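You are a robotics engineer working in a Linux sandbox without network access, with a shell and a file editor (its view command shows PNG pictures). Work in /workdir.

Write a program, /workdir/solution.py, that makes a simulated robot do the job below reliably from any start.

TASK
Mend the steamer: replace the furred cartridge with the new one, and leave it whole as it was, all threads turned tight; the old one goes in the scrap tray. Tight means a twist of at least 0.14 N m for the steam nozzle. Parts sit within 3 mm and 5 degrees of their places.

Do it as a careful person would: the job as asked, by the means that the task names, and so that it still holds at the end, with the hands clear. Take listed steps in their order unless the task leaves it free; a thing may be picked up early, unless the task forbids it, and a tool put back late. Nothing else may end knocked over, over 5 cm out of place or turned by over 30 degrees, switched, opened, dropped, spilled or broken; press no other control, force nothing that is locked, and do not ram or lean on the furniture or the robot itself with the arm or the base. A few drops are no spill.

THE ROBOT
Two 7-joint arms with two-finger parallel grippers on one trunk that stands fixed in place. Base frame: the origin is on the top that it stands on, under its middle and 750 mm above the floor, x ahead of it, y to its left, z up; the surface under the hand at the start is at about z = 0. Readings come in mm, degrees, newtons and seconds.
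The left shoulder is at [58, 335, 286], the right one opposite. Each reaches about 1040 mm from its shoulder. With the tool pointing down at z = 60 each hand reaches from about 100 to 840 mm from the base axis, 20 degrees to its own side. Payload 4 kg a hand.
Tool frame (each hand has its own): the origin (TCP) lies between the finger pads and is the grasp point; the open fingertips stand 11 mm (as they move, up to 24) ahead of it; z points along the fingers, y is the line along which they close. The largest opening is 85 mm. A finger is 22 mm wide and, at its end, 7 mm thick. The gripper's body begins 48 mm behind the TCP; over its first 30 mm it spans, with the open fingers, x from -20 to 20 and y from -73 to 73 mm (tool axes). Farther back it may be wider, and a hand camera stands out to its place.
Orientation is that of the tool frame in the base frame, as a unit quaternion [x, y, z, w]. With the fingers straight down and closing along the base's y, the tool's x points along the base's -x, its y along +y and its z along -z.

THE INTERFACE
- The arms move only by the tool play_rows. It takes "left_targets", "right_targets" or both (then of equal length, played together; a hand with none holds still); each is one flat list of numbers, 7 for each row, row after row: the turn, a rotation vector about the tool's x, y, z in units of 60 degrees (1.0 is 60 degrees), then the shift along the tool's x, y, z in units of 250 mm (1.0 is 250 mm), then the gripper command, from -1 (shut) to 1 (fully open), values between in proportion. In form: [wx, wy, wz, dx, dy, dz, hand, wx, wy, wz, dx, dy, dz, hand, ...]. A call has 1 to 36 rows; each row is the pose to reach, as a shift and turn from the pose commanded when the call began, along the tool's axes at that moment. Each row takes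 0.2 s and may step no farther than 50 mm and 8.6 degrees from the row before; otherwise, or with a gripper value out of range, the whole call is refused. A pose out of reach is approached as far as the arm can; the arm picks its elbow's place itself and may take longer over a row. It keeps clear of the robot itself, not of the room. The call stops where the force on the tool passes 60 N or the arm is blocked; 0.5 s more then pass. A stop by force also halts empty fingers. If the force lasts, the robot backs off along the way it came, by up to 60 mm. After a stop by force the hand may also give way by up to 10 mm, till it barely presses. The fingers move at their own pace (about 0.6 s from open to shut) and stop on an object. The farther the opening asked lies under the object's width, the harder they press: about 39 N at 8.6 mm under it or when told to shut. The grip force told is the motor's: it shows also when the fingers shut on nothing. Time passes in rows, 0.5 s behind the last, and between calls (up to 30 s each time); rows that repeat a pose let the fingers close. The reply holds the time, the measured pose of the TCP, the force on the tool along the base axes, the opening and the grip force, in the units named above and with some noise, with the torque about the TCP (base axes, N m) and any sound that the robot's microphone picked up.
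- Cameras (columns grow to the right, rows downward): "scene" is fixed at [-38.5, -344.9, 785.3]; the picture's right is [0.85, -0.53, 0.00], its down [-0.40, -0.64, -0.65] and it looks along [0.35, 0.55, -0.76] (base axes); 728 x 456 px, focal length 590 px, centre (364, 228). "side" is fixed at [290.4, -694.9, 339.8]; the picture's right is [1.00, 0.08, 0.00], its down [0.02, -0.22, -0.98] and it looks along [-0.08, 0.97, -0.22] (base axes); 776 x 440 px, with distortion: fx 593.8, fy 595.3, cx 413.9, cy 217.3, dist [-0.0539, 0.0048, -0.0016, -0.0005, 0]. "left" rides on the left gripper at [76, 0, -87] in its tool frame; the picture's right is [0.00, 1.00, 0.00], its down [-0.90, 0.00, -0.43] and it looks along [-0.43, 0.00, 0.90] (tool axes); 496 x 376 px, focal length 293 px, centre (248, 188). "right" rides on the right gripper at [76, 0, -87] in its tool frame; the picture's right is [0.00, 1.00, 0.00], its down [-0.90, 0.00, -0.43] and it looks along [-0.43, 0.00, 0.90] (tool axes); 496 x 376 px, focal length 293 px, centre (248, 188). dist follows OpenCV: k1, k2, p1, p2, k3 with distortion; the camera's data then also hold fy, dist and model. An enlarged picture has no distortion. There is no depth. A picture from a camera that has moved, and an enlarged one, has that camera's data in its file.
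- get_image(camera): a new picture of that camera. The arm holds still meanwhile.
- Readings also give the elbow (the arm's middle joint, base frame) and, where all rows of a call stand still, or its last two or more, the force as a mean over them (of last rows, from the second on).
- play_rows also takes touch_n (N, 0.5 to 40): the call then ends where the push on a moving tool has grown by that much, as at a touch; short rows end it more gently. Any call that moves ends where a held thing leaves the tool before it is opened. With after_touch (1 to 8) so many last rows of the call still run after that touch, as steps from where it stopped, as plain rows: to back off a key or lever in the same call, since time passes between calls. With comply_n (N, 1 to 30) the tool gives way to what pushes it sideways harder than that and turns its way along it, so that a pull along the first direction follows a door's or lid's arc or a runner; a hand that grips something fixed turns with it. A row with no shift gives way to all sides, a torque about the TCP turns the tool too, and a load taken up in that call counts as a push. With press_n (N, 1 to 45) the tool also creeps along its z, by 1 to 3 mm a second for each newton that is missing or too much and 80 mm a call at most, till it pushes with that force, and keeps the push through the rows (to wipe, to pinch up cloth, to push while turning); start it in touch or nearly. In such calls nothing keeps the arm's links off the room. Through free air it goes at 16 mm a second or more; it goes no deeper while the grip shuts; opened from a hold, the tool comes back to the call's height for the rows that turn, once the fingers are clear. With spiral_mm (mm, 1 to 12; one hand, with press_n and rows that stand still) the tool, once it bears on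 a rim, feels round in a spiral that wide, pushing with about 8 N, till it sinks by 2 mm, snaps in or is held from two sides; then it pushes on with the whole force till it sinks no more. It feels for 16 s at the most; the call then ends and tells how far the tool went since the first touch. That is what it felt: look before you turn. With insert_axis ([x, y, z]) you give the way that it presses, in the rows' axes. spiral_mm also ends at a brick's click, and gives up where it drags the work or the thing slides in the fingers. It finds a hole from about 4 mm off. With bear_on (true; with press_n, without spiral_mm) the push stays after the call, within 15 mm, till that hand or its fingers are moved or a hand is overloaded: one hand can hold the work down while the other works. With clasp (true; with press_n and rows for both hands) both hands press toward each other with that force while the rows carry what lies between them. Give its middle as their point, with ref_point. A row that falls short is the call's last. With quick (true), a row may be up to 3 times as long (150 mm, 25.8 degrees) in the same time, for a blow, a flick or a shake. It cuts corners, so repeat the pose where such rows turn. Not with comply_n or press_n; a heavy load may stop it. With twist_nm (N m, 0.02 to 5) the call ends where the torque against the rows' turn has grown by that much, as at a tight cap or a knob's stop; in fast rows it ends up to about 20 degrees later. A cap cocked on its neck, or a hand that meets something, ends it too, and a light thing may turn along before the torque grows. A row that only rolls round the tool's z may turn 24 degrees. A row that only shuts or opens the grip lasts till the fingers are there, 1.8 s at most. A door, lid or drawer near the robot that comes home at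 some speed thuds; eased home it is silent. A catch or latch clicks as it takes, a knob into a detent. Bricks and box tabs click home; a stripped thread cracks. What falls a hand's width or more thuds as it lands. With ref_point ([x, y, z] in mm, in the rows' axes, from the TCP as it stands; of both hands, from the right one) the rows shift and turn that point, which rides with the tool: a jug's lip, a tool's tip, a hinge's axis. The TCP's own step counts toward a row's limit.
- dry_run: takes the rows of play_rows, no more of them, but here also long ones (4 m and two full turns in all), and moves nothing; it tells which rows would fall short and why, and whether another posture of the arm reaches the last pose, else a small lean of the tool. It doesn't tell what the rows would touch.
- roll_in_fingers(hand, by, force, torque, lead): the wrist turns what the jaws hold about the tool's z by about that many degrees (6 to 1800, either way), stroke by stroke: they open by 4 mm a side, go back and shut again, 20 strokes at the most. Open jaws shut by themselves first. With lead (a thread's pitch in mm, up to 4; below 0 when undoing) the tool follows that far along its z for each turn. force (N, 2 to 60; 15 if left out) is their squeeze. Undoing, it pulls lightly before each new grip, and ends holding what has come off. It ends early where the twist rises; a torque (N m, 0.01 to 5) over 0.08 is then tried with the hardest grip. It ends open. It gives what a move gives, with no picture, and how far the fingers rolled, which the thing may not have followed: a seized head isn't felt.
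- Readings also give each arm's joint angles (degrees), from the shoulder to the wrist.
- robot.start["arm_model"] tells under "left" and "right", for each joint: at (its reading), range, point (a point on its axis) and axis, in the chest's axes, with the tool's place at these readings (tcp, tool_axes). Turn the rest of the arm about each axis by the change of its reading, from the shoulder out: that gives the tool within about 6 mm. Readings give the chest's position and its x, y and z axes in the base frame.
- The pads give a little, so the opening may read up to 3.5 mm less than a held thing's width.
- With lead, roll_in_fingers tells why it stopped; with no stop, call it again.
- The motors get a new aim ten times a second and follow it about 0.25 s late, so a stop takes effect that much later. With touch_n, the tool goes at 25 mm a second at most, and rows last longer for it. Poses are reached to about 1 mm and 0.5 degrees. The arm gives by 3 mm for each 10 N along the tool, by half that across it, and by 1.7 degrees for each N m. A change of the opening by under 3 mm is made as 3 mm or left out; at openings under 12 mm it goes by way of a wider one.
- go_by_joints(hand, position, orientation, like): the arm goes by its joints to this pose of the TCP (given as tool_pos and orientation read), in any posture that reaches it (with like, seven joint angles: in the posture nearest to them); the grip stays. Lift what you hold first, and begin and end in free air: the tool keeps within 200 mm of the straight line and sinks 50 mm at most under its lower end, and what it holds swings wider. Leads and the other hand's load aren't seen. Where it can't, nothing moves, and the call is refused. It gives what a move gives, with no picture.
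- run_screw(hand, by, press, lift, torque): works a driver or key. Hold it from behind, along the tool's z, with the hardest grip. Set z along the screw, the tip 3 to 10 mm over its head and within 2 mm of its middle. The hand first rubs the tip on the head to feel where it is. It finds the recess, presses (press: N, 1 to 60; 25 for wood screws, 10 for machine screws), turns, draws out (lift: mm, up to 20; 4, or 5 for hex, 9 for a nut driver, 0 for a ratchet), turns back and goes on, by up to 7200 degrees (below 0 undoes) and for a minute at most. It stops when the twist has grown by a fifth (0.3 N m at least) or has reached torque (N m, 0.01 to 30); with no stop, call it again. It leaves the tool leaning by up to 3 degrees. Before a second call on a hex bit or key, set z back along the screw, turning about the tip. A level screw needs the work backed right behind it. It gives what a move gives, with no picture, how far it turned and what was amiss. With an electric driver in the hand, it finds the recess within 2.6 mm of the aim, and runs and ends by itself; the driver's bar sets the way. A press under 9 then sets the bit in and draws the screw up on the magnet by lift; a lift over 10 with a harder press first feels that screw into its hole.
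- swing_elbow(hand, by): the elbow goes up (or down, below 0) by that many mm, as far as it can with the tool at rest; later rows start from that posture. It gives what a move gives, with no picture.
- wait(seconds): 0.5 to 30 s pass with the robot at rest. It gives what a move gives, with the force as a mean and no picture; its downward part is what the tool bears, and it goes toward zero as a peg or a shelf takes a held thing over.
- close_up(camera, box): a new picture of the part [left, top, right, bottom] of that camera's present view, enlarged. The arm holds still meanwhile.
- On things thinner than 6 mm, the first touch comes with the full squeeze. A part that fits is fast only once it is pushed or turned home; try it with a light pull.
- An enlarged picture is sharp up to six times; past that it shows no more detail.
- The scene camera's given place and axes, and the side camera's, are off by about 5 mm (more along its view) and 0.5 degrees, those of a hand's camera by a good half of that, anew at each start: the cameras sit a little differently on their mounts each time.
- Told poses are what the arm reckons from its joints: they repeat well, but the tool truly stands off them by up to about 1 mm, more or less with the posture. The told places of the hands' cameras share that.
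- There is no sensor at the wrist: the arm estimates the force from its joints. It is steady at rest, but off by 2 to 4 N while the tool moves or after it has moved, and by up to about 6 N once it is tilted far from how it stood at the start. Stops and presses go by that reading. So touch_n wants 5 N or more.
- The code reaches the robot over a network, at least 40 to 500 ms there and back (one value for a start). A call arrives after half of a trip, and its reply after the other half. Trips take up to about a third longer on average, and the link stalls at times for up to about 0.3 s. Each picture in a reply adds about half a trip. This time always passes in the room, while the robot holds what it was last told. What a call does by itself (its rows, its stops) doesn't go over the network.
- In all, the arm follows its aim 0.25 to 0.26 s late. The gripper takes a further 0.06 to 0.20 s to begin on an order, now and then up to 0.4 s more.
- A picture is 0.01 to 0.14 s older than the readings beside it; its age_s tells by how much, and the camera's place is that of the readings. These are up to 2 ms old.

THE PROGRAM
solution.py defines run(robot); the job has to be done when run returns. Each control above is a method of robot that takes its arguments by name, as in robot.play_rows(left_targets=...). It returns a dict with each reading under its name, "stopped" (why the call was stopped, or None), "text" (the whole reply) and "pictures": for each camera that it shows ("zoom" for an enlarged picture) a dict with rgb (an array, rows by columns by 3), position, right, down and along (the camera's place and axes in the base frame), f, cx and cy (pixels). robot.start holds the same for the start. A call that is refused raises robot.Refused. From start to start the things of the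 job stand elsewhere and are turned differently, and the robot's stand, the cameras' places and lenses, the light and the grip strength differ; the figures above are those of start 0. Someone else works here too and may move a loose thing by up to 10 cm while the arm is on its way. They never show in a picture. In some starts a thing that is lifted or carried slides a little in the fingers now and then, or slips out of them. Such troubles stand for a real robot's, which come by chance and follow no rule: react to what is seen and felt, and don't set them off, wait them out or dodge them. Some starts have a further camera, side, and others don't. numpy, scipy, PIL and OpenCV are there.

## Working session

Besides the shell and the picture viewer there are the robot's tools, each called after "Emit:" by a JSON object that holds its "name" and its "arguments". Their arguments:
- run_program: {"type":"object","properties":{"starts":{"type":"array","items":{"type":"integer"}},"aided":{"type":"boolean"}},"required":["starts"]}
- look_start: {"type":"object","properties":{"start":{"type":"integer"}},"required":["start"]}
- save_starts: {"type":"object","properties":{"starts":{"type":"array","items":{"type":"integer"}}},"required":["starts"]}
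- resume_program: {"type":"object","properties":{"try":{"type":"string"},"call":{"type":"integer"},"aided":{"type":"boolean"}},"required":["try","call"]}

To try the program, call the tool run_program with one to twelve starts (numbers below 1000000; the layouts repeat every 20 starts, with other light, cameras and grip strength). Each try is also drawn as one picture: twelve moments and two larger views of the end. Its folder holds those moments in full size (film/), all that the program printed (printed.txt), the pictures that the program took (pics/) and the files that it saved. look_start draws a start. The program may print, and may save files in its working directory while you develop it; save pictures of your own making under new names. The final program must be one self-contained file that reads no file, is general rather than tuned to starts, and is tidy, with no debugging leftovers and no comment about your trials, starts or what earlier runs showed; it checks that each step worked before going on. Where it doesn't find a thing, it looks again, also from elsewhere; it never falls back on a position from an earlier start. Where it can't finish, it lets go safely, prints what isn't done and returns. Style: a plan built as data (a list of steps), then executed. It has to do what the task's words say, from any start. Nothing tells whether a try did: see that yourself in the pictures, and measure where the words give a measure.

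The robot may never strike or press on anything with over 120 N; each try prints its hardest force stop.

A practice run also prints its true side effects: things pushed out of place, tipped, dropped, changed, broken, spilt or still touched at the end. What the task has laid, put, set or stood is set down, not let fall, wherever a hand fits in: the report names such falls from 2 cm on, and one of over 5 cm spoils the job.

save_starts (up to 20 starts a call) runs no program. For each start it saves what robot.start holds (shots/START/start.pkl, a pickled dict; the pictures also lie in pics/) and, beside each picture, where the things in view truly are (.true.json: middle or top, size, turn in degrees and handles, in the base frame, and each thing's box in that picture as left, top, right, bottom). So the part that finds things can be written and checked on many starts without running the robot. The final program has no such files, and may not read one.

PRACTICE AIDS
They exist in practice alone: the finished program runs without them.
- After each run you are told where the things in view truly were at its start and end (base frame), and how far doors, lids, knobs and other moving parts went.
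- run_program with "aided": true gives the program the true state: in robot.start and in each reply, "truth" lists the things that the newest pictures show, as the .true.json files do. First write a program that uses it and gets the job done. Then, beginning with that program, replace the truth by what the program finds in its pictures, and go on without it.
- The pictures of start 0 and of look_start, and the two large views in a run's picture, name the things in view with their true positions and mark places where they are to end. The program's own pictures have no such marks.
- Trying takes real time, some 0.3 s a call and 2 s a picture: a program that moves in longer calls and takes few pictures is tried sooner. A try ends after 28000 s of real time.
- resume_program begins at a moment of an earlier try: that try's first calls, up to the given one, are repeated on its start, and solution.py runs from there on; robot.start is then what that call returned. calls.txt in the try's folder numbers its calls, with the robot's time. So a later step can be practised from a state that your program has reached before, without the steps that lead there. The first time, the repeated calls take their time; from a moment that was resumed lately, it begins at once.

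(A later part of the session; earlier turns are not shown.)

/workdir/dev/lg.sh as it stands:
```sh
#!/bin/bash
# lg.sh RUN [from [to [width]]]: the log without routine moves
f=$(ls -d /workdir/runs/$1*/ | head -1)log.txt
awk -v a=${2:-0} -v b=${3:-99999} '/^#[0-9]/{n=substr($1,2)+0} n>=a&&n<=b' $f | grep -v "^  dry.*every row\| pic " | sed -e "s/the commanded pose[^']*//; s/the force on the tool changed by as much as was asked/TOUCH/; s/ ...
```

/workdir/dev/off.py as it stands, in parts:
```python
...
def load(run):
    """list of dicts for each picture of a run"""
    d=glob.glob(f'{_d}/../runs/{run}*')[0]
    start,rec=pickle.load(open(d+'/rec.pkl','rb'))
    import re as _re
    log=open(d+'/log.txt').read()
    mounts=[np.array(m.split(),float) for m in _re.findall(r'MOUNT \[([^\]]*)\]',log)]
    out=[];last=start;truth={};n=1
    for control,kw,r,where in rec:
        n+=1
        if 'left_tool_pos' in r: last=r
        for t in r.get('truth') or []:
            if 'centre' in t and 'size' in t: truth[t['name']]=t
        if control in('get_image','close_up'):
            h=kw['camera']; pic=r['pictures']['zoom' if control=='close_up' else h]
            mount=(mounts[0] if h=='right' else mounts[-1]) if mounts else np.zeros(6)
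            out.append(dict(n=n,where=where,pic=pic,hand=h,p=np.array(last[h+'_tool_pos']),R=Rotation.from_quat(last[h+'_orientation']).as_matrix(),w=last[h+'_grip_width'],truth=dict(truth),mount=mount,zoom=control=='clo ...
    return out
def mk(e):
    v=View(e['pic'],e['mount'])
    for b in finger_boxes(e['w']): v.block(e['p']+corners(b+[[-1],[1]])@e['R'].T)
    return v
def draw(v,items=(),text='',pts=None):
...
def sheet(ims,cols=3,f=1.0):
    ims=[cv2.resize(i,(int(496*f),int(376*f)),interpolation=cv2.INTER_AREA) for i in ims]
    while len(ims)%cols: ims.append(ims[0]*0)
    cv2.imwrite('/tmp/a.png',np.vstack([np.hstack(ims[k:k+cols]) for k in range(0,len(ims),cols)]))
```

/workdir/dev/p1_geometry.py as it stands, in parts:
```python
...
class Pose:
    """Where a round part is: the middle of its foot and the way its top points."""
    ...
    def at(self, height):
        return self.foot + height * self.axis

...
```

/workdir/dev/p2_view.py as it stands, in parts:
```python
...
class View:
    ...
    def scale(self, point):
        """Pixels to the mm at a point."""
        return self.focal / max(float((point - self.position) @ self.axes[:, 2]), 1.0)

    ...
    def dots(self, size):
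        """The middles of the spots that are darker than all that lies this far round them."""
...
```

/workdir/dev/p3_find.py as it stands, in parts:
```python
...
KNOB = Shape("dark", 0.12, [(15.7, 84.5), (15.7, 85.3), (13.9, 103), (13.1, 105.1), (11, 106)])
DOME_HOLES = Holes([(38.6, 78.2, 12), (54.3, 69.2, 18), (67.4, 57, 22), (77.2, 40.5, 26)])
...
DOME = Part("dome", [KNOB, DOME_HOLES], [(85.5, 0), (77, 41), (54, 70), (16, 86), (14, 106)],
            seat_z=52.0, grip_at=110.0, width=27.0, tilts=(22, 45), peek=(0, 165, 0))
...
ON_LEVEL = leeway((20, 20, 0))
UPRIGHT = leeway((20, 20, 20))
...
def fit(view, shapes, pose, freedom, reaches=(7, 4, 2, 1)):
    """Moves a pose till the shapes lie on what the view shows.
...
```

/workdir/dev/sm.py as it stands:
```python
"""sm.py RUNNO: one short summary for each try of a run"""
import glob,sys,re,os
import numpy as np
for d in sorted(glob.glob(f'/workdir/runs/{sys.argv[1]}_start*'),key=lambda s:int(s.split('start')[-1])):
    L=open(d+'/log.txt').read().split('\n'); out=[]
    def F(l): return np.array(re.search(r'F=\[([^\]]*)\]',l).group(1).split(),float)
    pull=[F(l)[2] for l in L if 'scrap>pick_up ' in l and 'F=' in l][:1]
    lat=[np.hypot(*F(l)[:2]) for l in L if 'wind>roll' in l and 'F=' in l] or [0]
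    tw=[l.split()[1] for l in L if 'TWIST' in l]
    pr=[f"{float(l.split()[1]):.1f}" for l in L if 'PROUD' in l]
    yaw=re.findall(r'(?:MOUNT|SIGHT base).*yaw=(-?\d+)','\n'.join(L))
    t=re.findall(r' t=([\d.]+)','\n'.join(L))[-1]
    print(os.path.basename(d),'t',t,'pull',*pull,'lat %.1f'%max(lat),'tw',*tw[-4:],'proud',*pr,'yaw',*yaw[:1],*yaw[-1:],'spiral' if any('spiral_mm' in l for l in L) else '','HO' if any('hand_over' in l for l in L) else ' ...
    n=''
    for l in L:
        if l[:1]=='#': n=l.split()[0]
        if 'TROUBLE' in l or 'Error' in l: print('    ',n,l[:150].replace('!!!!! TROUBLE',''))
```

Emit:
{"name": "run_program", "arguments": {"starts": [0,1,2,4,5,6,8,9,10,11,14], "aided": true}}

```text
start 0: the program ran to its end; ended at 447 s after 276 calls; force stops 0; side effects: none; picture: runs/016_start0/film.png
truly, at the start (base frame, mm): cap steamer middle [276.0, -85.0, 36.0], turned -104.0 degrees; new cartridge middle [242.0, 186.0, 43.0], turned -163.0 degrees; steam dome middle [276.0, -85.0, 105.0], turned -104.0 degrees; scrap tray top [364.0, 285.0, 4.0], turned -85.0 degrees; cap steamer leaflet middle [553.0, 40.0, 133.0], turned -94.0 degrees; scrap tray middle [364.0, 285.0, 15.0], turned -85.0 degrees; box lid middle [263.0, 508.0, 100.0], turned -88.0 degrees; baseball cap middle [294.0, 505.0, 74.0], its own corners [[165.0, 584.0, 38.0], [165.0, 441.0, 27.0], [373.0, 430.0, 60.0], [370.0, 566.0, 82.0]], 71% lying open; cartridge board middle [204.0, 167.0, 12.0], turned -118.0 degrees; storage box middle [263.0, 508.0, 50.0], turned -88.0 degrees
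truly, at the end (base frame, mm): cap steamer middle [276.0, -85.0, 36.0], turned -104.0 degrees; new cartridge middle [277.0, -84.0, 62.0], turned 175.0 degrees; steam dome middle [276.0, -85.0, 105.0], turned -140.0 degrees; furred cartridge middle [365.0, 287.0, 39.0], turned -89.0 degrees; scrap tray top [364.0, 285.0, 4.0], turned -85.0 degrees; box lid middle [263.0, 508.0, 100.0], turned -88.0 degrees; lid of the empty box middle [495.0, -665.0, 100.0], turned -92.0 degrees; baseball cap middle [294.0, 505.0, 74.0], its own corners [[165.0, 584.0, 38.0], [165.0, 441.0, 27.0], [373.0, 430.0, 60.0], [370.0, 566.0, 82.0]], 71% lying open; storage box middle [263.0, 508.0, 50.0], turned -88.0 degrees; lint roller roll middle [222.0, -607.0, 26.0], turned to 0.0 degrees (shut 0.0, open 360.0); baseball cap middle [272.0, 514.0, 49.0], its own corners [[123.0, 580.0, 15.0], [133.0, 430.0, 13.0], [343.0, 438.0, 15.0], [400.0, 607.0, 62.0]], 68% lying open; lint roller middle [215.0, -658.0, 26.0], turned 82.0 degrees; baseball cap middle [269.0, 514.0, 46.0], its own corners [[133.0, 586.0, 6.0], [139.0, 432.0, 6.0], [347.0, 453.0, 14.0], [348.0, 589.0, 16.0]], 70% lying open; empty storage box middle [495.0, -665.0, 50.0], turned -92.0 degrees; sponge middle [390.0, -485.0, 16.0]; cap brush middle [209.0, -428.0, 16.0], turned -62.0 degrees
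truly, parts that move: lint roller roll turns from 0 (shut) to 360 (open) degrees: 0 at the start, 0 to 0 on the way, 0 at the end
The steamer is mended.

start 1: the program ran to its end; ended at 363 s after 269 calls; force stops 0; side effects: none; picture: runs/016_start1/film.png
truly, at the start (base frame, mm): cap steamer middle [196.0, -19.0, 36.0], turned -120.0 degrees; new cartridge middle [116.0, 237.0, 17.0], turned -85.0 degrees; steam dome middle [196.0, -19.0, 105.0], turned -120.0 degrees; scrap tray top [315.0, 299.0, 4.0], turned -94.0 degrees; cap steamer leaflet middle [558.0, 91.0, 133.0], turned -90.0 degrees; box lid middle [263.0, 508.0, 100.0], turned -88.0 degrees; scrap tray middle [315.0, 299.0, 15.0], turned -94.0 degrees; baseball cap middle [294.0, 505.0, 74.0], its own corners [[165.0, 584.0, 38.0], [165.0, 441.0, 27.0], [373.0, 430.0, 60.0], [370.0, 566.0, 82.0]], 71% lying open; storage box middle [263.0, 508.0, 50.0], turned -88.0 degrees; cartridge board middle [225.0, 176.0, 12.0], turned -83.0 degrees; baseball cap middle [272.0, 514.0, 49.0], its own corners [[123.0, 580.0, 15.0], [133.0, 430.0, 13.0], [343.0, 438.0, 15.0], [400.0, 607.0, 62.0]], 68% lying open
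truly, at the end (base frame, mm): cap steamer middle [196.0, -19.0, 36.0], turned -120.0 degrees; new cartridge middle [116.0, 237.0, 17.0], turned -85.0 degrees; steam nozzle middle [371.0, -60.0, 26.0], turned 104.0 degrees; steam dome middle [401.0, -230.0, 53.0], turned -179.0 degrees; furred cartridge middle [315.0, 299.0, 39.0], turned -119.0 degrees; scrap tray top [315.0, 299.0, 4.0], turned -94.0 degrees; box lid middle [263.0, 508.0, 100.0], turned -88.0 degrees; lid of the empty box middle [495.0, -665.0, 100.0], turned -92.0 degrees; baseball cap middle [294.0, 505.0, 74.0], its own corners [[165.0, 584.0, 38.0], [165.0, 441.0, 27.0], [373.0, 430.0, 60.0], [370.0, 566.0, 82.0]], 71% lying open; spray bottle trigger middle [587.0, -451.0, 225.0], turned to -0.0 degrees (shut 0.0, open 20.0); storage box middle [263.0, 508.0, 50.0], turned -88.0 degrees; lint roller roll middle [222.0, -607.0, 26.0], turned to 0.0 degrees (shut 0.0, open 360.0); baseball cap middle [272.0, 514.0, 49.0], its own corners [[123.0, 580.0, 15.0], [133.0, 430.0, 13.0], [343.0, 438.0, 15.0], [400.0, 607.0, 62.0]], 68% lying open; lint roller middle [215.0, -658.0, 26.0], turned 82.0 degrees; empty storage box middle [495.0, -665.0, 50.0], turned -92.0 degrees; sponge middle [390.0, -485.0, 16.0]
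truly, parts that move: spray bottle trigger turns from 0 (shut) to 20 (open) degrees: -0 at the start, -0 to -0 on the way, -0 at the end; lint roller roll turns from 0 (shut) to 360 (open) degrees: 0 at the start, 0 to 0 on the way, 0 at the end
set the dome aside: the dome has slipped out of the fingers
set the dome aside: the dome has slipped out of the fingers
push the new cartridge home: the right arm falls short
push the new cartridge home: the steamer does not stay where it was seen
push the new cartridge home: no hand can get at the new cartridge
push the new cartridge home: the steamer does not stay where it was seen
push the new cartridge home: no hand can get at the new cartridge
Not done: push the new cartridge home; screw the nozzle on tight; press the dome on; take the hands away

start 2: the program ran to its end; ended at 185 s after 157 calls; force stops 0; side effects: none; picture: runs/016_start2/film.png
truly, at the start (base frame, mm): cap steamer middle [261.0, -8.0, 36.0], turned -38.0 degrees; new cartridge middle [243.0, 222.0, 43.0], turned -104.0 degrees; steam dome middle [261.0, -8.0, 105.0], turned -38.0 degrees; scrap tray top [360.0, 241.0, 4.0], turned -88.0 degrees; cap steamer leaflet middle [562.0, 100.0, 133.0], turned -87.0 degrees; scrap tray middle [360.0, 241.0, 15.0], turned -88.0 degrees; box lid middle [263.0, 508.0, 100.0], turned -88.0 degrees; baseball cap middle [294.0, 505.0, 74.0], its own corners [[165.0, 584.0, 38.0], [165.0, 441.0, 27.0], [373.0, 430.0, 60.0], [370.0, 566.0, 82.0]], 71% lying open; cartridge board middle [243.0, 222.0, 12.0], turned -104.0 degrees; storage box middle [263.0, 508.0, 50.0], turned -88.0 degrees; baseball cap middle [272.0, 514.0, 49.0], its own corners [[123.0, 580.0, 15.0],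 [133.0, 430.0, 13.0], [343.0, 438.0, 15.0], [400.0, 607.0, 62.0]], 68% lying open; baseball cap middle [269.0, 514.0, 46.0], its own corners [[133.0, 586.0, 6.0], [139.0, 432.0, 6.0], [347.0, 453.0, 14.0], [348.0, 589.0, 16.0]], 70% lying open; spray bottle trigger middle [587.0, -451.0, 225.0], turned to -0.0 degrees (shut 0.0, open 20.0)
truly, at the end (base frame, mm): cap steamer middle [261.0, -8.0, 36.0], turned -38.0 degrees; new cartridge middle [243.0, 222.0, 43.0], turned -104.0 degrees; steam dome middle [261.0, -8.0, 105.0], turned -38.0 degrees; scrap tray top [360.0, 241.0, 4.0], turned -88.0 degrees; box lid middle [263.0, 508.0, 100.0], turned -88.0 degrees; lid of the empty box middle [495.0, -665.0, 100.0], turned -92.0 degrees; baseball cap middle [294.0, 505.0, 74.0], its own corners [[165.0, 584.0, 38.0], [165.0, 441.0, 27.0], [373.0, 430.0, 60.0], [370.0, 566.0, 82.0]], 71% lying open; spray bottle trigger middle [587.0, -451.0, 225.0], turned to -0.0 degrees (shut 0.0, open 20.0); storage box middle [263.0, 508.0, 50.0], turned -88.0 degrees; lint roller roll middle [222.0, -607.0, 26.0], turned to 0.0 degrees (shut 0.0, open 360.0); baseball cap middle [272.0, 514.0, 49.0], its own corners [[123.0, 580.0, 15.0], [133.0, 430.0, 13.0], [343.0, 438.0, 15.0], [400.0, 607.0, 62.0]], 68% lying open; lint roller middle [215.0, -658.0, 26.0], turned 82.0 degrees; baseball cap middle [269.0, 514.0, 46.0], its own corners [[133.0, 586.0, 6.0], [139.0, 432.0, 6.0], [347.0, 453.0, 14.0], [348.0, 589.0, 16.0]], 70% lying open; empty storage box middle [495.0, -665.0, 50.0], turned -92.0 degrees; sponge middle [390.0, -485.0, 16.0]; cap brush middle [209.0, -428.0, 16.0], turned -62.0 degrees
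truly, parts that move: spray bottle trigger turns from 0 (shut) to 20 (open) degrees: -0 at the start, -0 to -0 on the way, -0 at the end; lint roller roll turns from 0 (shut) to 360 (open) degrees: 0 at the start, 0 to 0 on the way, 0 at the end
measure the steamer: the steamer does not stay where it was seen
measure the steamer: the steamer does not stay where it was seen
measure the steamer: the steamer does not stay where it was seen
measure the steamer: the steamer does not stay where it was seen
measure the steamer: the steamer does not stay where it was seen
Not done: measure the steamer; set the dome aside; unscrew the nozzle; set the nozzle aside; put the old cartridge in the scrap tray; push the new cartridge home; screw the nozzle on tight; press the dome on; take the hands away

start 4: the program ran to its end; ended at 222 s after 223 calls; force stops 0; side effects: none; picture: runs/016_start4/film.png
truly, at the start (base frame, mm): cap steamer middle [313.0, -14.0, 36.0], turned -54.0 degrees; new cartridge middle [256.0, 244.0, 43.0], turned 20.0 degrees; steam dome middle [313.0, -14.0, 105.0], turned -54.0 degrees; scrap tray top [368.0, 268.0, 4.0], turned -85.0 degrees; cap steamer leaflet middle [569.0, 14.0, 133.0], turned -88.0 degrees; box lid middle [263.0, 508.0, 100.0], turned -88.0 degrees; scrap tray middle [368.0, 268.0, 15.0], turned -85.0 degrees; baseball cap middle [294.0, 505.0, 74.0], its own corners [[165.0, 584.0, 38.0], [165.0, 441.0, 27.0], [373.0, 430.0, 60.0], [370.0, 566.0, 82.0]], 71% lying open; storage box middle [263.0, 508.0, 50.0], turned -88.0 degrees; baseball cap middle [272.0, 514.0, 49.0], its own corners [[123.0, 580.0, 15.0], [133.0, 430.0, 13.0], [343.0, 438.0, 15.0], [400.0, 607.0, 62.0]], 68% lying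 open; cartridge board middle [224.0, 216.0, 12.0], turned -93.0 degrees
truly, at the end (base frame, mm): cap steamer middle [313.0, -14.0, 36.0], turned -54.0 degrees; new cartridge middle [256.0, 244.0, 43.0], turned 20.0 degrees; steam dome middle [313.0, -14.0, 105.0], turned -54.0 degrees; scrap tray top [368.0, 268.0, 4.0], turned -85.0 degrees; box lid middle [263.0, 508.0, 100.0], turned -88.0 degrees; lid of the empty box middle [495.0, -665.0, 100.0], turned -92.0 degrees; baseball cap middle [294.0, 505.0, 74.0], its own corners [[165.0, 584.0, 38.0], [165.0, 441.0, 27.0], [373.0, 430.0, 60.0], [370.0, 566.0, 82.0]], 71% lying open; storage box middle [263.0, 508.0, 50.0], turned -88.0 degrees; lint roller roll middle [222.0, -607.0, 26.0], turned to 0.0 degrees (shut 0.0, open 360.0); baseball cap middle [272.0, 514.0, 49.0], its own corners [[123.0, 580.0, 15.0], [133.0, 430.0, 13.0], [343.0, 438.0, 15.0], [400.0, 607.0, 62.0]], 68% lying open; lint roller middle [215.0, -658.0, 26.0], turned 82.0 degrees; empty storage box middle [495.0, -665.0, 50.0], turned -92.0 degrees; sponge middle [390.0, -485.0, 16.0]; cap brush middle [209.0, -428.0, 16.0], turned -62.0 degrees; spray bottle middle [600.0, -485.0, 135.0], turned -70.0 degrees
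truly, parts that move: lint roller roll turns from 0 (shut) to 360 (open) degrees: 0 at the start, 0 to 0 on the way, 0 at the end
measure the steamer: the steamer does not stay where it was seen
measure the steamer: the steamer does not stay where it was seen
measure the steamer: the steamer does not stay where it was seen
measure the steamer: the steamer does not stay where it was seen
measure the steamer: the steamer does not stay where it was seen
Not done: measure the steamer; set the dome aside; unscrew the nozzle; set the nozzle aside; put the old cartridge in the scrap tray; push the new cartridge home; screw the nozzle on tight; press the dome on; take the hands away

start 5: the program ran to its end; ended at 191 s after 171 calls; force stops 0; side effects: none; picture: runs/016_start5/film.png
truly, at the start (base frame, mm): cap steamer middle [275.0, -15.0, 36.0], turned -49.0 degrees; new cartridge middle [226.0, 261.0, 43.0], turned -95.0 degrees; steam dome middle [275.0, -15.0, 105.0], turned -49.0 degrees; scrap tray top [356.0, 299.0, 4.0], turned -73.0 degrees; cap steamer leaflet middle [542.0, 64.0, 133.0], turned -90.0 degrees; scrap tray middle [356.0, 299.0, 15.0], turned -73.0 degrees; box lid middle [263.0, 558.0, 100.0], turned -88.0 degrees; spray bottle trigger middle [587.0, -401.0, 225.0], turned to -0.0 degrees (shut 0.0, open 20.0); cartridge board middle [189.0, 237.0, 12.0], turned -100.0 degrees; baseball cap middle [294.0, 555.0, 74.0], its own corners [[165.0, 634.0, 38.0], [165.0, 491.0, 27.0], [373.0, 480.0, 60.0], [370.0, 616.0, 82.0]], 71% lying open; storage box middle [263.0, 558.0, 50.0], turned -88.0 degrees; baseball cap middle [272.0, 564.0, 49.0], its own corners [[123.0, 630.0, 15.0], [133.0, 480.0, 13.0],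 [343.0, 488.0, 15.0], [400.0, 657.0, 62.0]], 68% lying open
truly, at the end (base frame, mm): cap steamer middle [275.0, -15.0, 36.0], turned -49.0 degrees; new cartridge middle [226.0, 261.0, 43.0], turned -95.0 degrees; steam dome middle [275.0, -15.0, 105.0], turned -49.0 degrees; scrap tray top [356.0, 299.0, 4.0], turned -73.0 degrees; box lid middle [263.0, 558.0, 100.0], turned -88.0 degrees; lid of the empty box middle [495.0, -615.0, 100.0], turned -92.0 degrees; baseball cap middle [294.0, 555.0, 74.0], its own corners [[165.0, 634.0, 38.0], [165.0, 491.0, 27.0], [373.0, 480.0, 60.0], [370.0, 616.0, 82.0]], 71% lying open; storage box middle [263.0, 558.0, 50.0], turned -88.0 degrees; baseball cap middle [272.0, 564.0, 49.0], its own corners [[123.0, 630.0, 15.0], [133.0, 480.0, 13.0], [343.0, 488.0, 15.0], [400.0, 657.0, 62.0]], 68% lying open; lint roller middle [215.0, -608.0, 26.0], turned 82.0 degrees; spray bottle trigger middle [587.0, -401.0, 225.0], turned to -0.0 degrees (shut 0.0, open 20.0); lint roller roll middle [222.0, -557.0, 26.0], turned to 0.0 degrees (shut 0.0, open 360.0); empty storage box middle [495.0, -615.0, 50.0], turned -92.0 degrees; sponge middle [390.0, -435.0, 16.0]; spray bottle middle [600.0, -435.0, 135.0], turned -70.0 degrees; cap brush middle [209.0, -378.0, 16.0], turned -62.0 degrees
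truly, parts that move: spray bottle trigger turns from 0 (shut) to 20 (open) degrees: -0 at the start, -0 to -0 on the way, -0 at the end; lint roller roll turns from 0 (shut) to 360 (open) degrees: 0 at the start, 0 to 0 on the way, 0 at the end
measure the steamer: the steamer does not stay where it was seen
measure the steamer: the steamer does not stay where it was seen
measure the steamer: the steamer does not stay where it was seen
measure the steamer: the steamer does not stay where it was seen
measure the steamer: the steamer does not stay where it was seen
Not done: measure the steamer; set the dome aside; unscrew the nozzle; set the nozzle aside; put the old cartridge in the scrap tray; push the new cartridge home; screw the nozzle on tight; press the dome on; take the hands away

start 6: the program ran to its end; ended at 402 s after 206 calls; force stops 0; side effects: none; picture: runs/016_start6/film.png
truly, at the start (base frame, mm): cap steamer middle [226.0, 10.0, 36.0], turned -102.0 degrees; new cartridge middle [252.0, 169.0, 17.0], turned -124.0 degrees; steam dome middle [226.0, 10.0, 105.0], turned -102.0 degrees; scrap tray top [358.0, 285.0, 4.0], turned -73.0 degrees; cap steamer leaflet middle [570.0, -23.0, 133.0], turned -94.0 degrees; box lid middle [263.0, 508.0, 100.0], turned -88.0 degrees; baseball cap middle [294.0, 505.0, 74.0], its own corners [[165.0, 584.0, 38.0], [165.0, 441.0, 27.0], [373.0, 430.0, 60.0], [370.0, 566.0, 82.0]], 71% lying open; scrap tray middle [358.0, 285.0, 15.0], turned -73.0 degrees; storage box middle [263.0, 508.0, 50.0], turned -88.0 degrees; baseball cap middle [272.0, 514.0, 49.0], its own corners [[123.0, 580.0, 15.0], [133.0, 430.0, 13.0], [343.0, 438.0, 15.0], [400.0, 607.0, 62.0]], 68%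 lying open; cartridge board middle [180.0, 228.0, 12.0], turned -124.0 degrees
truly, at the end (base frame, mm): cap steamer middle [226.0, 10.0, 36.0], turned -102.0 degrees; new cartridge middle [327.0, 95.0, 35.0], turned 142.0 degrees; steam nozzle middle [399.0, 60.0, 26.0], turned 131.0 degrees; steam dome middle [320.0, -210.0, 53.0], turned -141.0 degrees; furred cartridge middle [360.0, 285.0, 39.0], turned -102.0 degrees; scrap tray top [358.0, 285.0, 4.0], turned -73.0 degrees; box lid middle [263.0, 508.0, 100.0], turned -88.0 degrees; lid of the empty box middle [495.0, -665.0, 100.0], turned -92.0 degrees; spray bottle trigger middle [587.0, -451.0, 225.0], turned to -0.0 degrees (shut 0.0, open 20.0); baseball cap middle [294.0, 505.0, 74.0], its own corners [[165.0, 584.0, 38.0], [165.0, 441.0, 27.0], [373.0, 430.0, 60.0], [370.0, 566.0, 82.0]], 71% lying open; storage box middle [263.0, 508.0, 50.0], turned -88.0 degrees; lint roller roll middle [222.0, -607.0, 26.0], turned to 0.0 degrees (shut 0.0, open 360.0); baseball cap middle [272.0, 514.0, 49.0], its own corners [[123.0, 580.0, 15.0], [133.0, 430.0, 13.0], [343.0, 438.0, 15.0], [400.0, 607.0, 62.0]], 68% lying open; lint roller middle [215.0, -658.0, 26.0], turned 82.0 degrees; empty storage box middle [495.0, -665.0, 50.0], turned -92.0 degrees; sponge middle [390.0, -485.0, 16.0]
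truly, parts that move: spray bottle trigger turns from 0 (shut) to 20 (open) degrees: -0 at the start, -0 to -0 on the way, -0 at the end; lint roller roll turns from 0 (shut) to 360 (open) degrees: 0 at the start, 0 to 0 on the way, 0 at the end
push the new cartridge home: something is in the way
push the new cartridge home: something is in the way
push the new cartridge home: something is in the way
push the new cartridge home: something is in the way
push the new cartridge home: something is in the way
Not done: push the new cartridge home; screw the nozzle on tight; press the dome on; take the hands away

start 8: the program ran to its end; ended at 202 s after 148 calls; force stops 0; side effects: none; picture: runs/016_start8/film.png
truly, at the start (base frame, mm): cap steamer middle [248.0, -69.0, 36.0], turned -127.0 degrees; new cartridge middle [299.0, 211.0, 33.0], turned -58.0 degrees; steam dome middle [248.0, -69.0, 105.0], turned -127.0 degrees; scrap tray top [370.0, 256.0, 4.0], turned -85.0 degrees; cap steamer leaflet middle [542.0, 85.0, 133.0], turned -91.0 degrees; scrap tray middle [370.0, 256.0, 15.0], turned -85.0 degrees; box lid middle [263.0, 508.0, 100.0], turned -88.0 degrees; spray bottle trigger middle [587.0, -451.0, 225.0], turned to -0.0 degrees (shut 0.0, open 20.0); cartridge board middle [225.0, 198.0, 12.0], turned -92.0 degrees; baseball cap middle [294.0, 505.0, 74.0], its own corners [[165.0, 584.0, 38.0], [165.0, 441.0, 27.0], [373.0, 430.0, 60.0], [370.0, 566.0, 82.0]], 71% lying open; storage box middle [263.0, 508.0, 50.0], turned -88.0 degrees; baseball cap middle [272.0, 514.0, 49.0], its own corners [[123.0, 580.0, 15.0], [133.0, 430.0, 13.0], [343.0, 438.0, 15.0], [400.0, 607.0, 62.0]], 68% lying open; baseball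 cap middle [269.0, 514.0, 46.0], its own corners [[133.0, 586.0, 6.0], [139.0, 432.0, 6.0], [347.0, 453.0, 14.0], [348.0, 589.0, 16.0]], 70% lying open
truly, at the end (base frame, mm): cap steamer middle [248.0, -69.0, 36.0], turned -127.0 degrees; new cartridge middle [299.0, 211.0, 33.0], turned -58.0 degrees; steam dome middle [248.0, -69.0, 105.0], turned -127.0 degrees; scrap tray top [370.0, 256.0, 4.0], turned -85.0 degrees; box lid middle [263.0, 508.0, 100.0], turned -88.0 degrees; lid of the empty box middle [495.0, -665.0, 100.0], turned -92.0 degrees; baseball cap middle [294.0, 505.0, 74.0], its own corners [[165.0, 584.0, 38.0], [165.0, 441.0, 27.0], [373.0, 430.0, 60.0], [370.0, 566.0, 82.0]], 71% lying open; spray bottle trigger middle [587.0, -451.0, 225.0], turned to -0.0 degrees (shut 0.0, open 20.0); storage box middle [263.0, 508.0, 50.0], turned -88.0 degrees; lint roller roll middle [222.0, -607.0, 26.0], turned to 0.0 degrees (shut 0.0, open 360.0); baseball cap middle [272.0, 514.0, 49.0], its own corners [[123.0, 580.0, 15.0], [133.0, 430.0, 13.0], [343.0, 438.0, 15.0], [400.0, 607.0, 62.0]], 68% lying open; lint roller middle [215.0, -658.0, 26.0], turned 82.0 degrees; baseball cap middle [269.0, 514.0, 46.0], its own corners [[133.0, 586.0, 6.0], [139.0, 432.0, 6.0], [347.0, 453.0, 14.0], [348.0, 589.0, 16.0]], 70% lying open; empty storage box middle [495.0, -665.0, 50.0], turned -92.0 degrees; sponge middle [390.0, -485.0, 16.0]; cap brush middle [209.0, -428.0, 16.0], turned -62.0 degrees
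truly, parts that move: spray bottle trigger turns from 0 (shut) to 20 (open) degrees: -0 at the start, -0 to -0 on the way, -0 at the end; lint roller roll turns from 0 (shut) to 360 (open) degrees: 0 at the start, 0 to 0 on the way, 0 at the end
measure the steamer: the steamer does not stay where it was seen
measure the steamer: the steamer does not stay where it was seen
measure the steamer: the steamer does not stay where it was seen
measure the steamer: the steamer does not stay where it was seen
measure the steamer: the steamer does not stay where it was seen
Not done: measure the steamer; set the dome aside; unscrew the nozzle; set the nozzle aside; put the old cartridge in the scrap tray; push the new cartridge home; screw the nozzle on tight; press the dome on; take the hands away

start 9: the program ran to its end; ended at 223 s after 216 calls; force stops 0; side effects: none; picture: runs/016_start9/film.png
truly, at the start (base frame, mm): cap steamer middle [230.0, 21.0, 36.0], turned -131.0 degrees; new cartridge middle [184.0, 339.0, 43.0], turned 114.0 degrees; steam dome middle [230.0, 21.0, 105.0], turned -131.0 degrees; scrap tray top [356.0, 359.0, 4.0], turned -84.0 degrees; cap steamer leaflet middle [571.0, 150.0, 133.0], turned -86.0 degrees; scrap tray middle [356.0, 359.0, 15.0], turned -84.0 degrees; box lid middle [263.0, 608.0, 100.0], turned -88.0 degrees; cartridge board middle [225.0, 320.0, 12.0], turned -76.0 degrees; baseball cap middle [294.0, 605.0, 74.0], its own corners [[165.0, 684.0, 38.0], [165.0, 541.0, 27.0], [373.0, 530.0, 60.0], [370.0, 666.0, 82.0]], 71% lying open; storage box middle [263.0, 608.0, 50.0], turned -88.0 degrees; baseball cap middle [272.0, 614.0, 49.0], its own corners [[123.0, 680.0, 15.0], [133.0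, 530.0, 13.0], [343.0, 538.0, 15.0], [400.0, 707.0, 62.0]], 68% lying open; baseball cap middle [269.0, 614.0, 46.0], its own corners [[133.0, 686.0, 6.0], [139.0, 532.0, 6.0], [347.0, 553.0, 14.0], [348.0, 689.0, 16.0]], 70% lying open
truly, at the end (base frame, mm): cap steamer middle [230.0, 21.0, 36.0], turned -131.0 degrees; new cartridge middle [184.0, 339.0, 43.0], turned 114.0 degrees; steam nozzle middle [290.0, 190.0, 26.0], turned 121.0 degrees; steam dome middle [339.0, -190.0, 53.0], turned -168.0 degrees; furred cartridge middle [180.0, 171.0, 35.0], turned -119.0 degrees; scrap tray top [356.0, 359.0, 4.0], turned -84.0 degrees; box lid middle [263.0, 608.0, 100.0], turned -88.0 degrees; baseball cap middle [294.0, 605.0, 74.0], its own corners [[165.0, 684.0, 38.0], [165.0, 541.0, 27.0], [373.0, 530.0, 60.0], [370.0, 666.0, 82.0]], 71% lying open; lid of the empty box middle [495.0, -565.0, 100.0], turned -92.0 degrees; storage box middle [263.0, 608.0, 50.0], turned -88.0 degrees; baseball cap middle [272.0, 614.0, 49.0], its own corners [[123.0, 680.0, 15.0], [133.0, 530.0, 13.0], [343.0, 538.0, 15.0], [400.0, 707.0, 62.0]], 68% lying open; baseball cap middle [269.0, 614.0, 46.0], its own corners [[133.0, 686.0, 6.0], [139.0, 532.0, 6.0], [347.0, 553.0, 14.0], [348.0, 689.0, 16.0]], 70% lying open; lint roller middle [215.0, -558.0, 26.0], turned 82.0 degrees; empty storage box middle [495.0, -565.0, 50.0], turned -92.0 degrees; lint roller roll middle [222.0, -507.0, 26.0], turned to 0.0 degrees (shut 0.0, open 360.0); spray bottle trigger middle [587.0, -351.0, 225.0], turned to -0.0 degrees (shut 0.0, open 20.0)
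truly, parts that move: spray bottle trigger turns from 0 (shut) to 20 (open) degrees: -0 at the start, -0 to -0 on the way, -0 at the end; lint roller roll turns from 0 (shut) to 360 (open) degrees: 0 at the start, 0 to 0 on the way, 0 at the end
put the old cartridge in the scrap tray: there is no room to set down the old cartridge
put the old cartridge in the scrap tray: there is no room to set down the old cartridge
put the old cartridge in the scrap tray: there is no room to set down the old cartridge
put the old cartridge in the scrap tray: there is no room to set down the old cartridge
put the old cartridge in the scrap tray: there is no room to set down the old cartridge
Not done: put the old cartridge in the scrap tray; push the new cartridge home; screw the nozzle on tight; press the dome on; take the hands away

start 10: the program ran to its end; ended at 196 s after 156 calls; force stops 0; side effects: none; picture: runs/016_start10/film.png
truly, at the start (base frame, mm): cap steamer middle [330.0, 21.0, 36.0], turned -100.0 degrees; new cartridge middle [121.0, 244.0, 17.0], turned 82.0 degrees; steam dome middle [330.0, 21.0, 105.0], turned -100.0 degrees; scrap tray top [341.0, 272.0, 4.0], turned -87.0 degrees; scrap tray middle [341.0, 272.0, 15.0], turned -87.0 degrees; cap steamer leaflet middle [563.0, 71.0, 133.0], turned -91.0 degrees; box lid middle [263.0, 508.0, 100.0], turned -88.0 degrees; cartridge board middle [216.0, 200.0, 12.0], turned -100.0 degrees; baseball cap middle [294.0, 505.0, 74.0], its own corners [[165.0, 584.0, 38.0], [165.0, 441.0, 27.0], [373.0, 430.0, 60.0], [370.0, 566.0, 82.0]], 71% lying open; storage box middle [263.0, 508.0, 50.0], turned -88.0 degrees; baseball cap middle [272.0, 514.0, 49.0], its own corners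 [[123.0, 580.0, 15.0], [133.0, 430.0, 13.0], [343.0, 438.0, 15.0], [400.0, 607.0, 62.0]], 68% lying open
truly, at the end (base frame, mm): cap steamer middle [330.0, 21.0, 36.0], turned -100.0 degrees; new cartridge middle [121.0, 244.0, 17.0], turned 82.0 degrees; steam dome middle [330.0, 21.0, 105.0], turned -100.0 degrees; scrap tray top [341.0, 272.0, 4.0], turned -87.0 degrees; box lid middle [263.0, 508.0, 100.0], turned -88.0 degrees; lid of the empty box middle [495.0, -665.0, 100.0], turned -92.0 degrees; baseball cap middle [294.0, 505.0, 74.0], its own corners [[165.0, 584.0, 38.0], [165.0, 441.0, 27.0], [373.0, 430.0, 60.0], [370.0, 566.0, 82.0]], 71% lying open; storage box middle [263.0, 508.0, 50.0], turned -88.0 degrees; lint roller roll middle [222.0, -607.0, 26.0], turned to 0.0 degrees (shut 0.0, open 360.0); baseball cap middle [272.0, 514.0, 49.0], its own corners [[123.0, 580.0, 15.0], [133.0, 430.0, 13.0], [343.0, 438.0, 15.0], [400.0, 607.0, 62.0]], 68% lying open; lint roller middle [215.0, -658.0, 26.0], turned 82.0 degrees; empty storage box middle [495.0, -665.0, 50.0], turned -92.0 degrees; sponge middle [390.0, -485.0, 16.0]; cap brush middle [209.0, -428.0, 16.0], turned -62.0 degrees; spray bottle middle [600.0, -485.0, 135.0], turned -70.0 degrees
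truly, parts that move: lint roller roll turns from 0 (shut) to 360 (open) degrees: 0 at the start, 0 to 0 on the way, 0 at the end
measure the steamer: the steamer does not stay where it was seen
measure the steamer: the steamer does not stay where it was seen
measure the steamer: the steamer does not stay where it was seen
measure the steamer: the steamer does not stay where it was seen
measure the steamer: the steamer does not stay where it was seen
Not done: measure the steamer; set the dome aside; unscrew the nozzle; set the nozzle aside; put the old cartridge in the scrap tray; push the new cartridge home; screw the nozzle on tight; press the dome on; take the hands away

start 11: the program ran to its end; ended at 504 s after 321 calls; force stops 0; side effects: none; picture: runs/016_start11/film.png
truly, at the start (base frame, mm): cap steamer middle [268.0, -17.0, 36.0], turned -86.0 degrees; new cartridge middle [247.0, 246.0, 43.0], turned -82.0 degrees; steam dome middle [268.0, -17.0, 105.0], turned -86.0 degrees; scrap tray top [377.0, 283.0, 4.0], turned -76.0 degrees; box lid middle [263.0, 508.0, 100.0], turned -88.0 degrees; cap steamer leaflet middle [568.0, 9.0, 133.0], turned -92.0 degrees; scrap tray middle [377.0, 283.0, 15.0], turned -76.0 degrees; baseball cap middle [294.0, 505.0, 74.0], its own corners [[165.0, 584.0, 38.0], [165.0, 441.0, 27.0], [373.0, 430.0, 60.0], [370.0, 566.0, 82.0]], 71% lying open; storage box middle [263.0, 508.0, 50.0], turned -88.0 degrees; baseball cap middle [272.0, 514.0, 49.0], its own corners [[123.0, 580.0, 15.0], [133.0, 430.0, 13.0], [343.0, 438.0, 15.0], [400.0, 607.0, 62.0]], 68% lying open; cartridge board middle [247.0, 246.0, 12.0], turned -82.0 degrees; baseball cap middle [269.0, 514.0, 46.0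], its own corners [[133.0, 586.0, 6.0], [139.0, 432.0, 6.0], [347.0, 453.0, 14.0], [348.0, 589.0, 16.0]], 70% lying open
truly, at the end (base frame, mm): cap steamer middle [268.0, -17.0, 36.0], turned -86.0 degrees; new cartridge middle [268.0, -16.0, 64.0], turned -97.0 degrees; steam dome middle [268.0, -17.0, 105.0], turned -134.0 degrees; furred cartridge middle [379.0, 284.0, 39.0], turned -73.0 degrees; scrap tray top [377.0, 283.0, 4.0], turned -76.0 degrees; box lid middle [263.0, 508.0, 100.0], turned -88.0 degrees; lid of the empty box middle [495.0, -665.0, 100.0], turned -92.0 degrees; baseball cap middle [294.0, 505.0, 74.0], its own corners [[165.0, 584.0, 38.0], [165.0, 441.0, 27.0], [373.0, 430.0, 60.0], [370.0, 566.0, 82.0]], 71% lying open; spray bottle trigger middle [587.0, -451.0, 225.0], turned to -0.0 degrees (shut 0.0, open 20.0); storage box middle [263.0, 508.0, 50.0], turned -88.0 degrees; lint roller roll middle [222.0, -607.0, 26.0], turned to 0.0 degrees (shut 0.0, open 360.0); baseball cap middle [272.0, 514.0, 49.0], its own corners [[123.0, 580.0, 15.0], [133.0, 430.0, 13.0], [343.0, 438.0, 15.0], [400.0, 607.0, 62.0]], 68% lying open; baseball cap middle [269.0, 514.0, 46.0], its own corners [[133.0, 586.0, 6.0], [139.0, 432.0, 6.0], [347.0, 453.0, 14.0], [348.0, 589.0, 16.0]], 70% lying open; lint roller middle [215.0, -658.0, 26.0], turned 82.0 degrees; empty storage box middle [495.0, -665.0, 50.0], turned -92.0 degrees; sponge middle [390.0, -485.0, 16.0]
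truly, parts that move: spray bottle trigger turns from 0 (shut) to 20 (open) degrees: -0 at the start, -0 to -0 on the way, -0 at the end; lint roller roll turns from 0 (shut) to 360 (open) degrees: 0 at the start, 0 to 0 on the way, 0 at the end
The steamer is mended.

start 14: the program ran to its end; ended at 556 s after 341 calls; force stops 0; side effects: none; picture: runs/016_start14/film.png
truly, at the start (base frame, mm): cap steamer middle [234.0, -9.0, 36.0], turned -103.0 degrees; new cartridge middle [188.0, 118.0, 17.0], turned -33.0 degrees; steam dome middle [234.0, -9.0, 105.0], turned -103.0 degrees; scrap tray top [356.0, 256.0, 4.0], turned -106.0 degrees; cap steamer leaflet middle [556.0, 34.0, 133.0], turned -84.0 degrees; box lid middle [263.0, 508.0, 100.0], turned -88.0 degrees; baseball cap middle [294.0, 505.0, 74.0], its own corners [[165.0, 584.0, 38.0], [165.0, 441.0, 27.0], [373.0, 430.0, 60.0], [370.0, 566.0, 82.0]], 71% lying open; scrap tray middle [356.0, 256.0, 15.0], turned -106.0 degrees; storage box middle [263.0, 508.0, 50.0], turned -88.0 degrees; baseball cap middle [272.0, 514.0, 49.0], its own corners [[123.0, 580.0, 15.0], [133.0, 430.0, 13.0], [343.0, 438.0, 15.0], [400.0, 607.0, 62.0]], 68% lying open; spray bottle trigger middle [587.0, -451.0, 225.0], turned to -0.0 degrees (shut 0.0, open 20.0); cartridge board middle [213.0, 212.0, 12.0], turned -117.0 degrees
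truly, at the end (base frame, mm): cap steamer middle [234.0, -9.0, 36.0], turned -103.0 degrees; new cartridge middle [235.0, -9.0, 62.0], turned 162.0 degrees; steam nozzle middle [234.0, -9.0, 86.0], turned -35.0 degrees; steam dome middle [234.0, -9.0, 105.0], turned -145.0 degrees; furred cartridge middle [357.0, 256.0, 39.0], turned -102.0 degrees; scrap tray top [356.0, 256.0, 4.0], turned -106.0 degrees; box lid middle [263.0, 508.0, 100.0], turned -88.0 degrees; lid of the empty box middle [495.0, -665.0, 100.0], turned -92.0 degrees; baseball cap middle [294.0, 505.0, 74.0], its own corners [[165.0, 584.0, 38.0], [165.0, 441.0, 27.0], [373.0, 430.0, 60.0], [370.0, 566.0, 82.0]], 71% lying open; spray bottle trigger middle [587.0, -451.0, 225.0], turned to -0.0 degrees (shut 0.0, open 20.0); storage box middle [263.0, 508.0, 50.0], turned -88.0 degrees; lint roller roll middle [222.0, -607.0, 26.0], turned to 0.0 degrees (shut 0.0, open 360.0); baseball cap middle [272.0, 514.0, 49.0], its own corners [[123.0, 580.0, 15.0], [133.0, 430.0, 13.0], [343.0, 438.0, 15.0], [400.0, 607.0, 62.0]], 68% lying open; lint roller middle [215.0, -658.0, 26.0], turned 82.0 degrees; empty storage box middle [495.0, -665.0, 50.0], turned -92.0 degrees; sponge middle [390.0, -485.0, 16.0]
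truly, parts that move: spray bottle trigger turns from 0 (shut) to 20 (open) degrees: -0 at the start, -0 to -0 on the way, -0 at the end; lint roller roll turns from 0 (shut) to 360 (open) degrees: 0 at the start, 0 to 0 on the way, 0 at the end
push the new cartridge home: the steamer does not stay where it was seen
The steamer is mended.
```

```bash
cd /workdir; python dev/sm.py 016 | uniq -f1; dev/lg.sh 016_start2 0 30 170 | grep -v "^#"
```

```text
016_start0 t 446.7 pull -9.2 lat 4.8 tw 0.07 0.3 0.54 0.73 proud -2.2 yaw -104 -104   pop snap
016_start1 t 363.1 pull -9.1 lat 4.3 tw proud yaw -120 -120   pop
     #35  the dome has slipped out of the fingers
     #154  the right arm falls short
     #189  the steamer does not stay where it was seen
     #209  no hand can get at the new cartridge
     #248  the steamer does not stay where it was seen
     #268  no hand can get at the new cartridge
016_start2 t 184.9 pull lat 0.0 tw proud yaw  
     #39  the steamer does not stay where it was seen
016_start4 t 221.5 pull lat 0.0 tw proud yaw  
     #55  the steamer does not stay where it was seen
016_start5 t 190.6 pull lat 0.0 tw proud yaw  
     #41  the steamer does not stay where it was seen
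016_start6 t 401.8 pull -7.1 lat 5.6 tw proud yaw -102 -102  HO pop
     #167  something is in the way
016_start8 t 202.1 pull lat 0.0 tw proud yaw  
     #39  the steamer does not stay where it was seen
016_start9 t 223.2 pull -15.6 lat 4.0 tw proud yaw -131 -131   pop
     #104  there is no room to set down the old cartridge
016_start10 t 195.8 pull lat 0.0 tw proud yaw  
     #39  the steamer does not stay where it was seen
016_start11 t 503.6 pull -8.5 lat 4.4 tw 0.2 0.24 0.23 0.23 proud 0.4 yaw -86 -86   pop snap
016_start14 t 555.9 pull -10.0 lat 3.6 tw -0.04 0.02 0.27 0.71 proud 14.1 4.6 -1.9 yaw -103 -103  HO pop snap
     #148  the steamer does not stay where it was seen
===== look over the table
 SIGHT dome True 2 0.78 0.78 [260.65 -6.41 105. ] tilt=0.0 TRUE c=[261.0, -8.0, 105.0] tilt=0 yaw=-38.0
 SIGHT new cartridge True 2 0.97 0.97 [238.45 231.93 31.28] tilt=0.0 TRUE c=[243.0, 222.0, 43.0] tilt=0 yaw=-104.0
===== measure the steamer
 SIGHT dome False 2 0.23 0.23 TRUE c=[261.0, -8.0, 105.0] tilt=0 yaw=-38.0
 SIGHT dome False 2 0.23 0.23 TRUE c=[261.0, -8.0, 105.0] tilt=0 yaw=-38.0
 SIGHT dome False 3 0.08 0.29 TRUE c=[261.0, -8.0, 105.0] tilt=0 yaw=-38.0
 SIGHT dome True 2 0.75 0.75 [260.21 -6.41 105. ] tilt=0.0 TRUE c=[261.0, -8.0, 105.0] tilt=0 yaw=-38.0
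 SIGHT dome False 2 0.23 0.23 TRUE c=[261.0, -8.0, 105.0] tilt=0 yaw=-38.0
 SIGHT dome False 2 0.23 0.23 TRUE c=[261.0, -8.0, 105.0] tilt=0 yaw=-38.0
 SIGHT dome False 3 0.11 0.31 TRUE c=[261.0, -8.0, 105.0] tilt=0 yaw=-38.0
 SIGHT dome True 2 0.76 0.76 [260.32 -6.58 105. ] tilt=0.0 TRUE c=[261.0, -8.0, 105.0] tilt=0 yaw=-38.0
```

```bash
cd /workdir/dev; cat > t9.py <<'E'
from off import *
ims=[]
for s in (2,4,5,8,10,11):
    for e in load(f'016_start{s}'+('' if s>9 or s==1 else ''))[:]:
        if e['where'].endswith('calibrate>measure_steamer>sight'):
            e['mount']=np.zeros(6); v=mk(e); c=e['truth']['steam dome']['centre']; p0=Pose([c[0],c[1],52])
            p,q=fit(v,DOME.shapes,p0,ON_LEVEL); pk,qk=fit(v,[KNOB],p0,ON_LEVEL); ph,qh=fit(v,[DOME_HOLES],p0,ON_LEVEL); pu,qu=fit(v,DOME.shapes,p0,UPRIGHT)
            print(s,e['n'],e['p'],p.foot-p0.foot,round(q,2),'knob',pk.foot-p0.foot,round(qk,2),'holes',ph.foot-p0.foot,round(qh,2),'up',pu.foot-p0.foot,round(qu,2))
            ims.append(draw(v,[(DOME.shapes,p0)],s,v.dots(int(np.clip(3.6*v.scale(p0.at(50))+1.5,2,25))))); break
sheet(ims,3,1.2)
E
sed -i "s#d=glob.glob(f'{_d}/../runs/{run}\*')\[0\]#d=f'{_d}/../runs/{run}'#" off.py; sed -i 's#f=$(ls -d /workdir/runs/$1\*/ | head -1)log.txt#f=/workdir/runs/$1/log.txt#' lg.sh; python t9.py
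```

```text
Traceback (most recent call last):
  File "/workdir/dev/t9.py", line 7, in <module>
    p,q=fit(v,DOME.shapes,p0,ON_LEVEL); pk,qk=fit(v,[KNOB],p0,ON_LEVEL); ph,qh=fit(v,[DOME_HOLES],p0,ON_LEVEL); pu,qu=fit(v,DOME.shapes,p0,UPRIGHT)
                                                                               ~~~^^^^^^^^^^^^^^^^^^^^^^^^^^^^
  File "<string>", line 328, in fit
AttributeError: 'Holes' object has no attribute 'middle'
```

```bash
cd /workdir/dev; sed -i '1a DOME_HOLES.middle=50' t9.py; python t9.py
```

```text
2 15 [260.6  -6.1 196.3] [2.44 0.58 0.  ] 0.23 knob [2.38 0.47 0.  ] 0.68 holes [2.89 1.85 0.  ] 0.41 up [3.09 1.75 3.89] 1.0
4 15 [311.7 -15.7 196.6] [-0.37  1.21  0.  ] 0.21 knob [-0.42  1.17  0.  ] 0.67 holes [0.63 2.28 0.  ] 0.43 up [0.55 2.43 4.6 ] 0.98
5 15 [279.4 -14.5 196.4] [-0.81 -5.38  0.  ] 0.17 knob [-0.83 -5.42  0.  ] 0.67 holes [ 0.45 -3.78  0.  ] 0.34 up [ 0.49 -3.45  5.42] 0.98
8 16 [247.4 -67.  195.5] [2.51 0.03 0.  ] 0.16 knob [1.65 0.82 0.  ] 0.57 holes [ 0.86 -1.97  0.  ] 0.4 up [ 0.7  -1.79 -5.56] 1.0
10 15 [331.   22.9 195.5] [-0.3  -0.78  0.  ] 0.39 knob [-0.23 -0.74  0.  ] 0.94 holes [-1.37 -2.27  0.  ] 0.53 up [-1.26 -2.2  -3.29] 1.0
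11 15 [267.6 -15.3 195.6] [-0.63 -1.57  0.  ] 0.98 knob [-0.56 -1.52  0.  ] 0.98 holes [-0.85 -1.77  0.  ] 1.0 up [-0.84 -1.86 -0.8 ] 0.99
```

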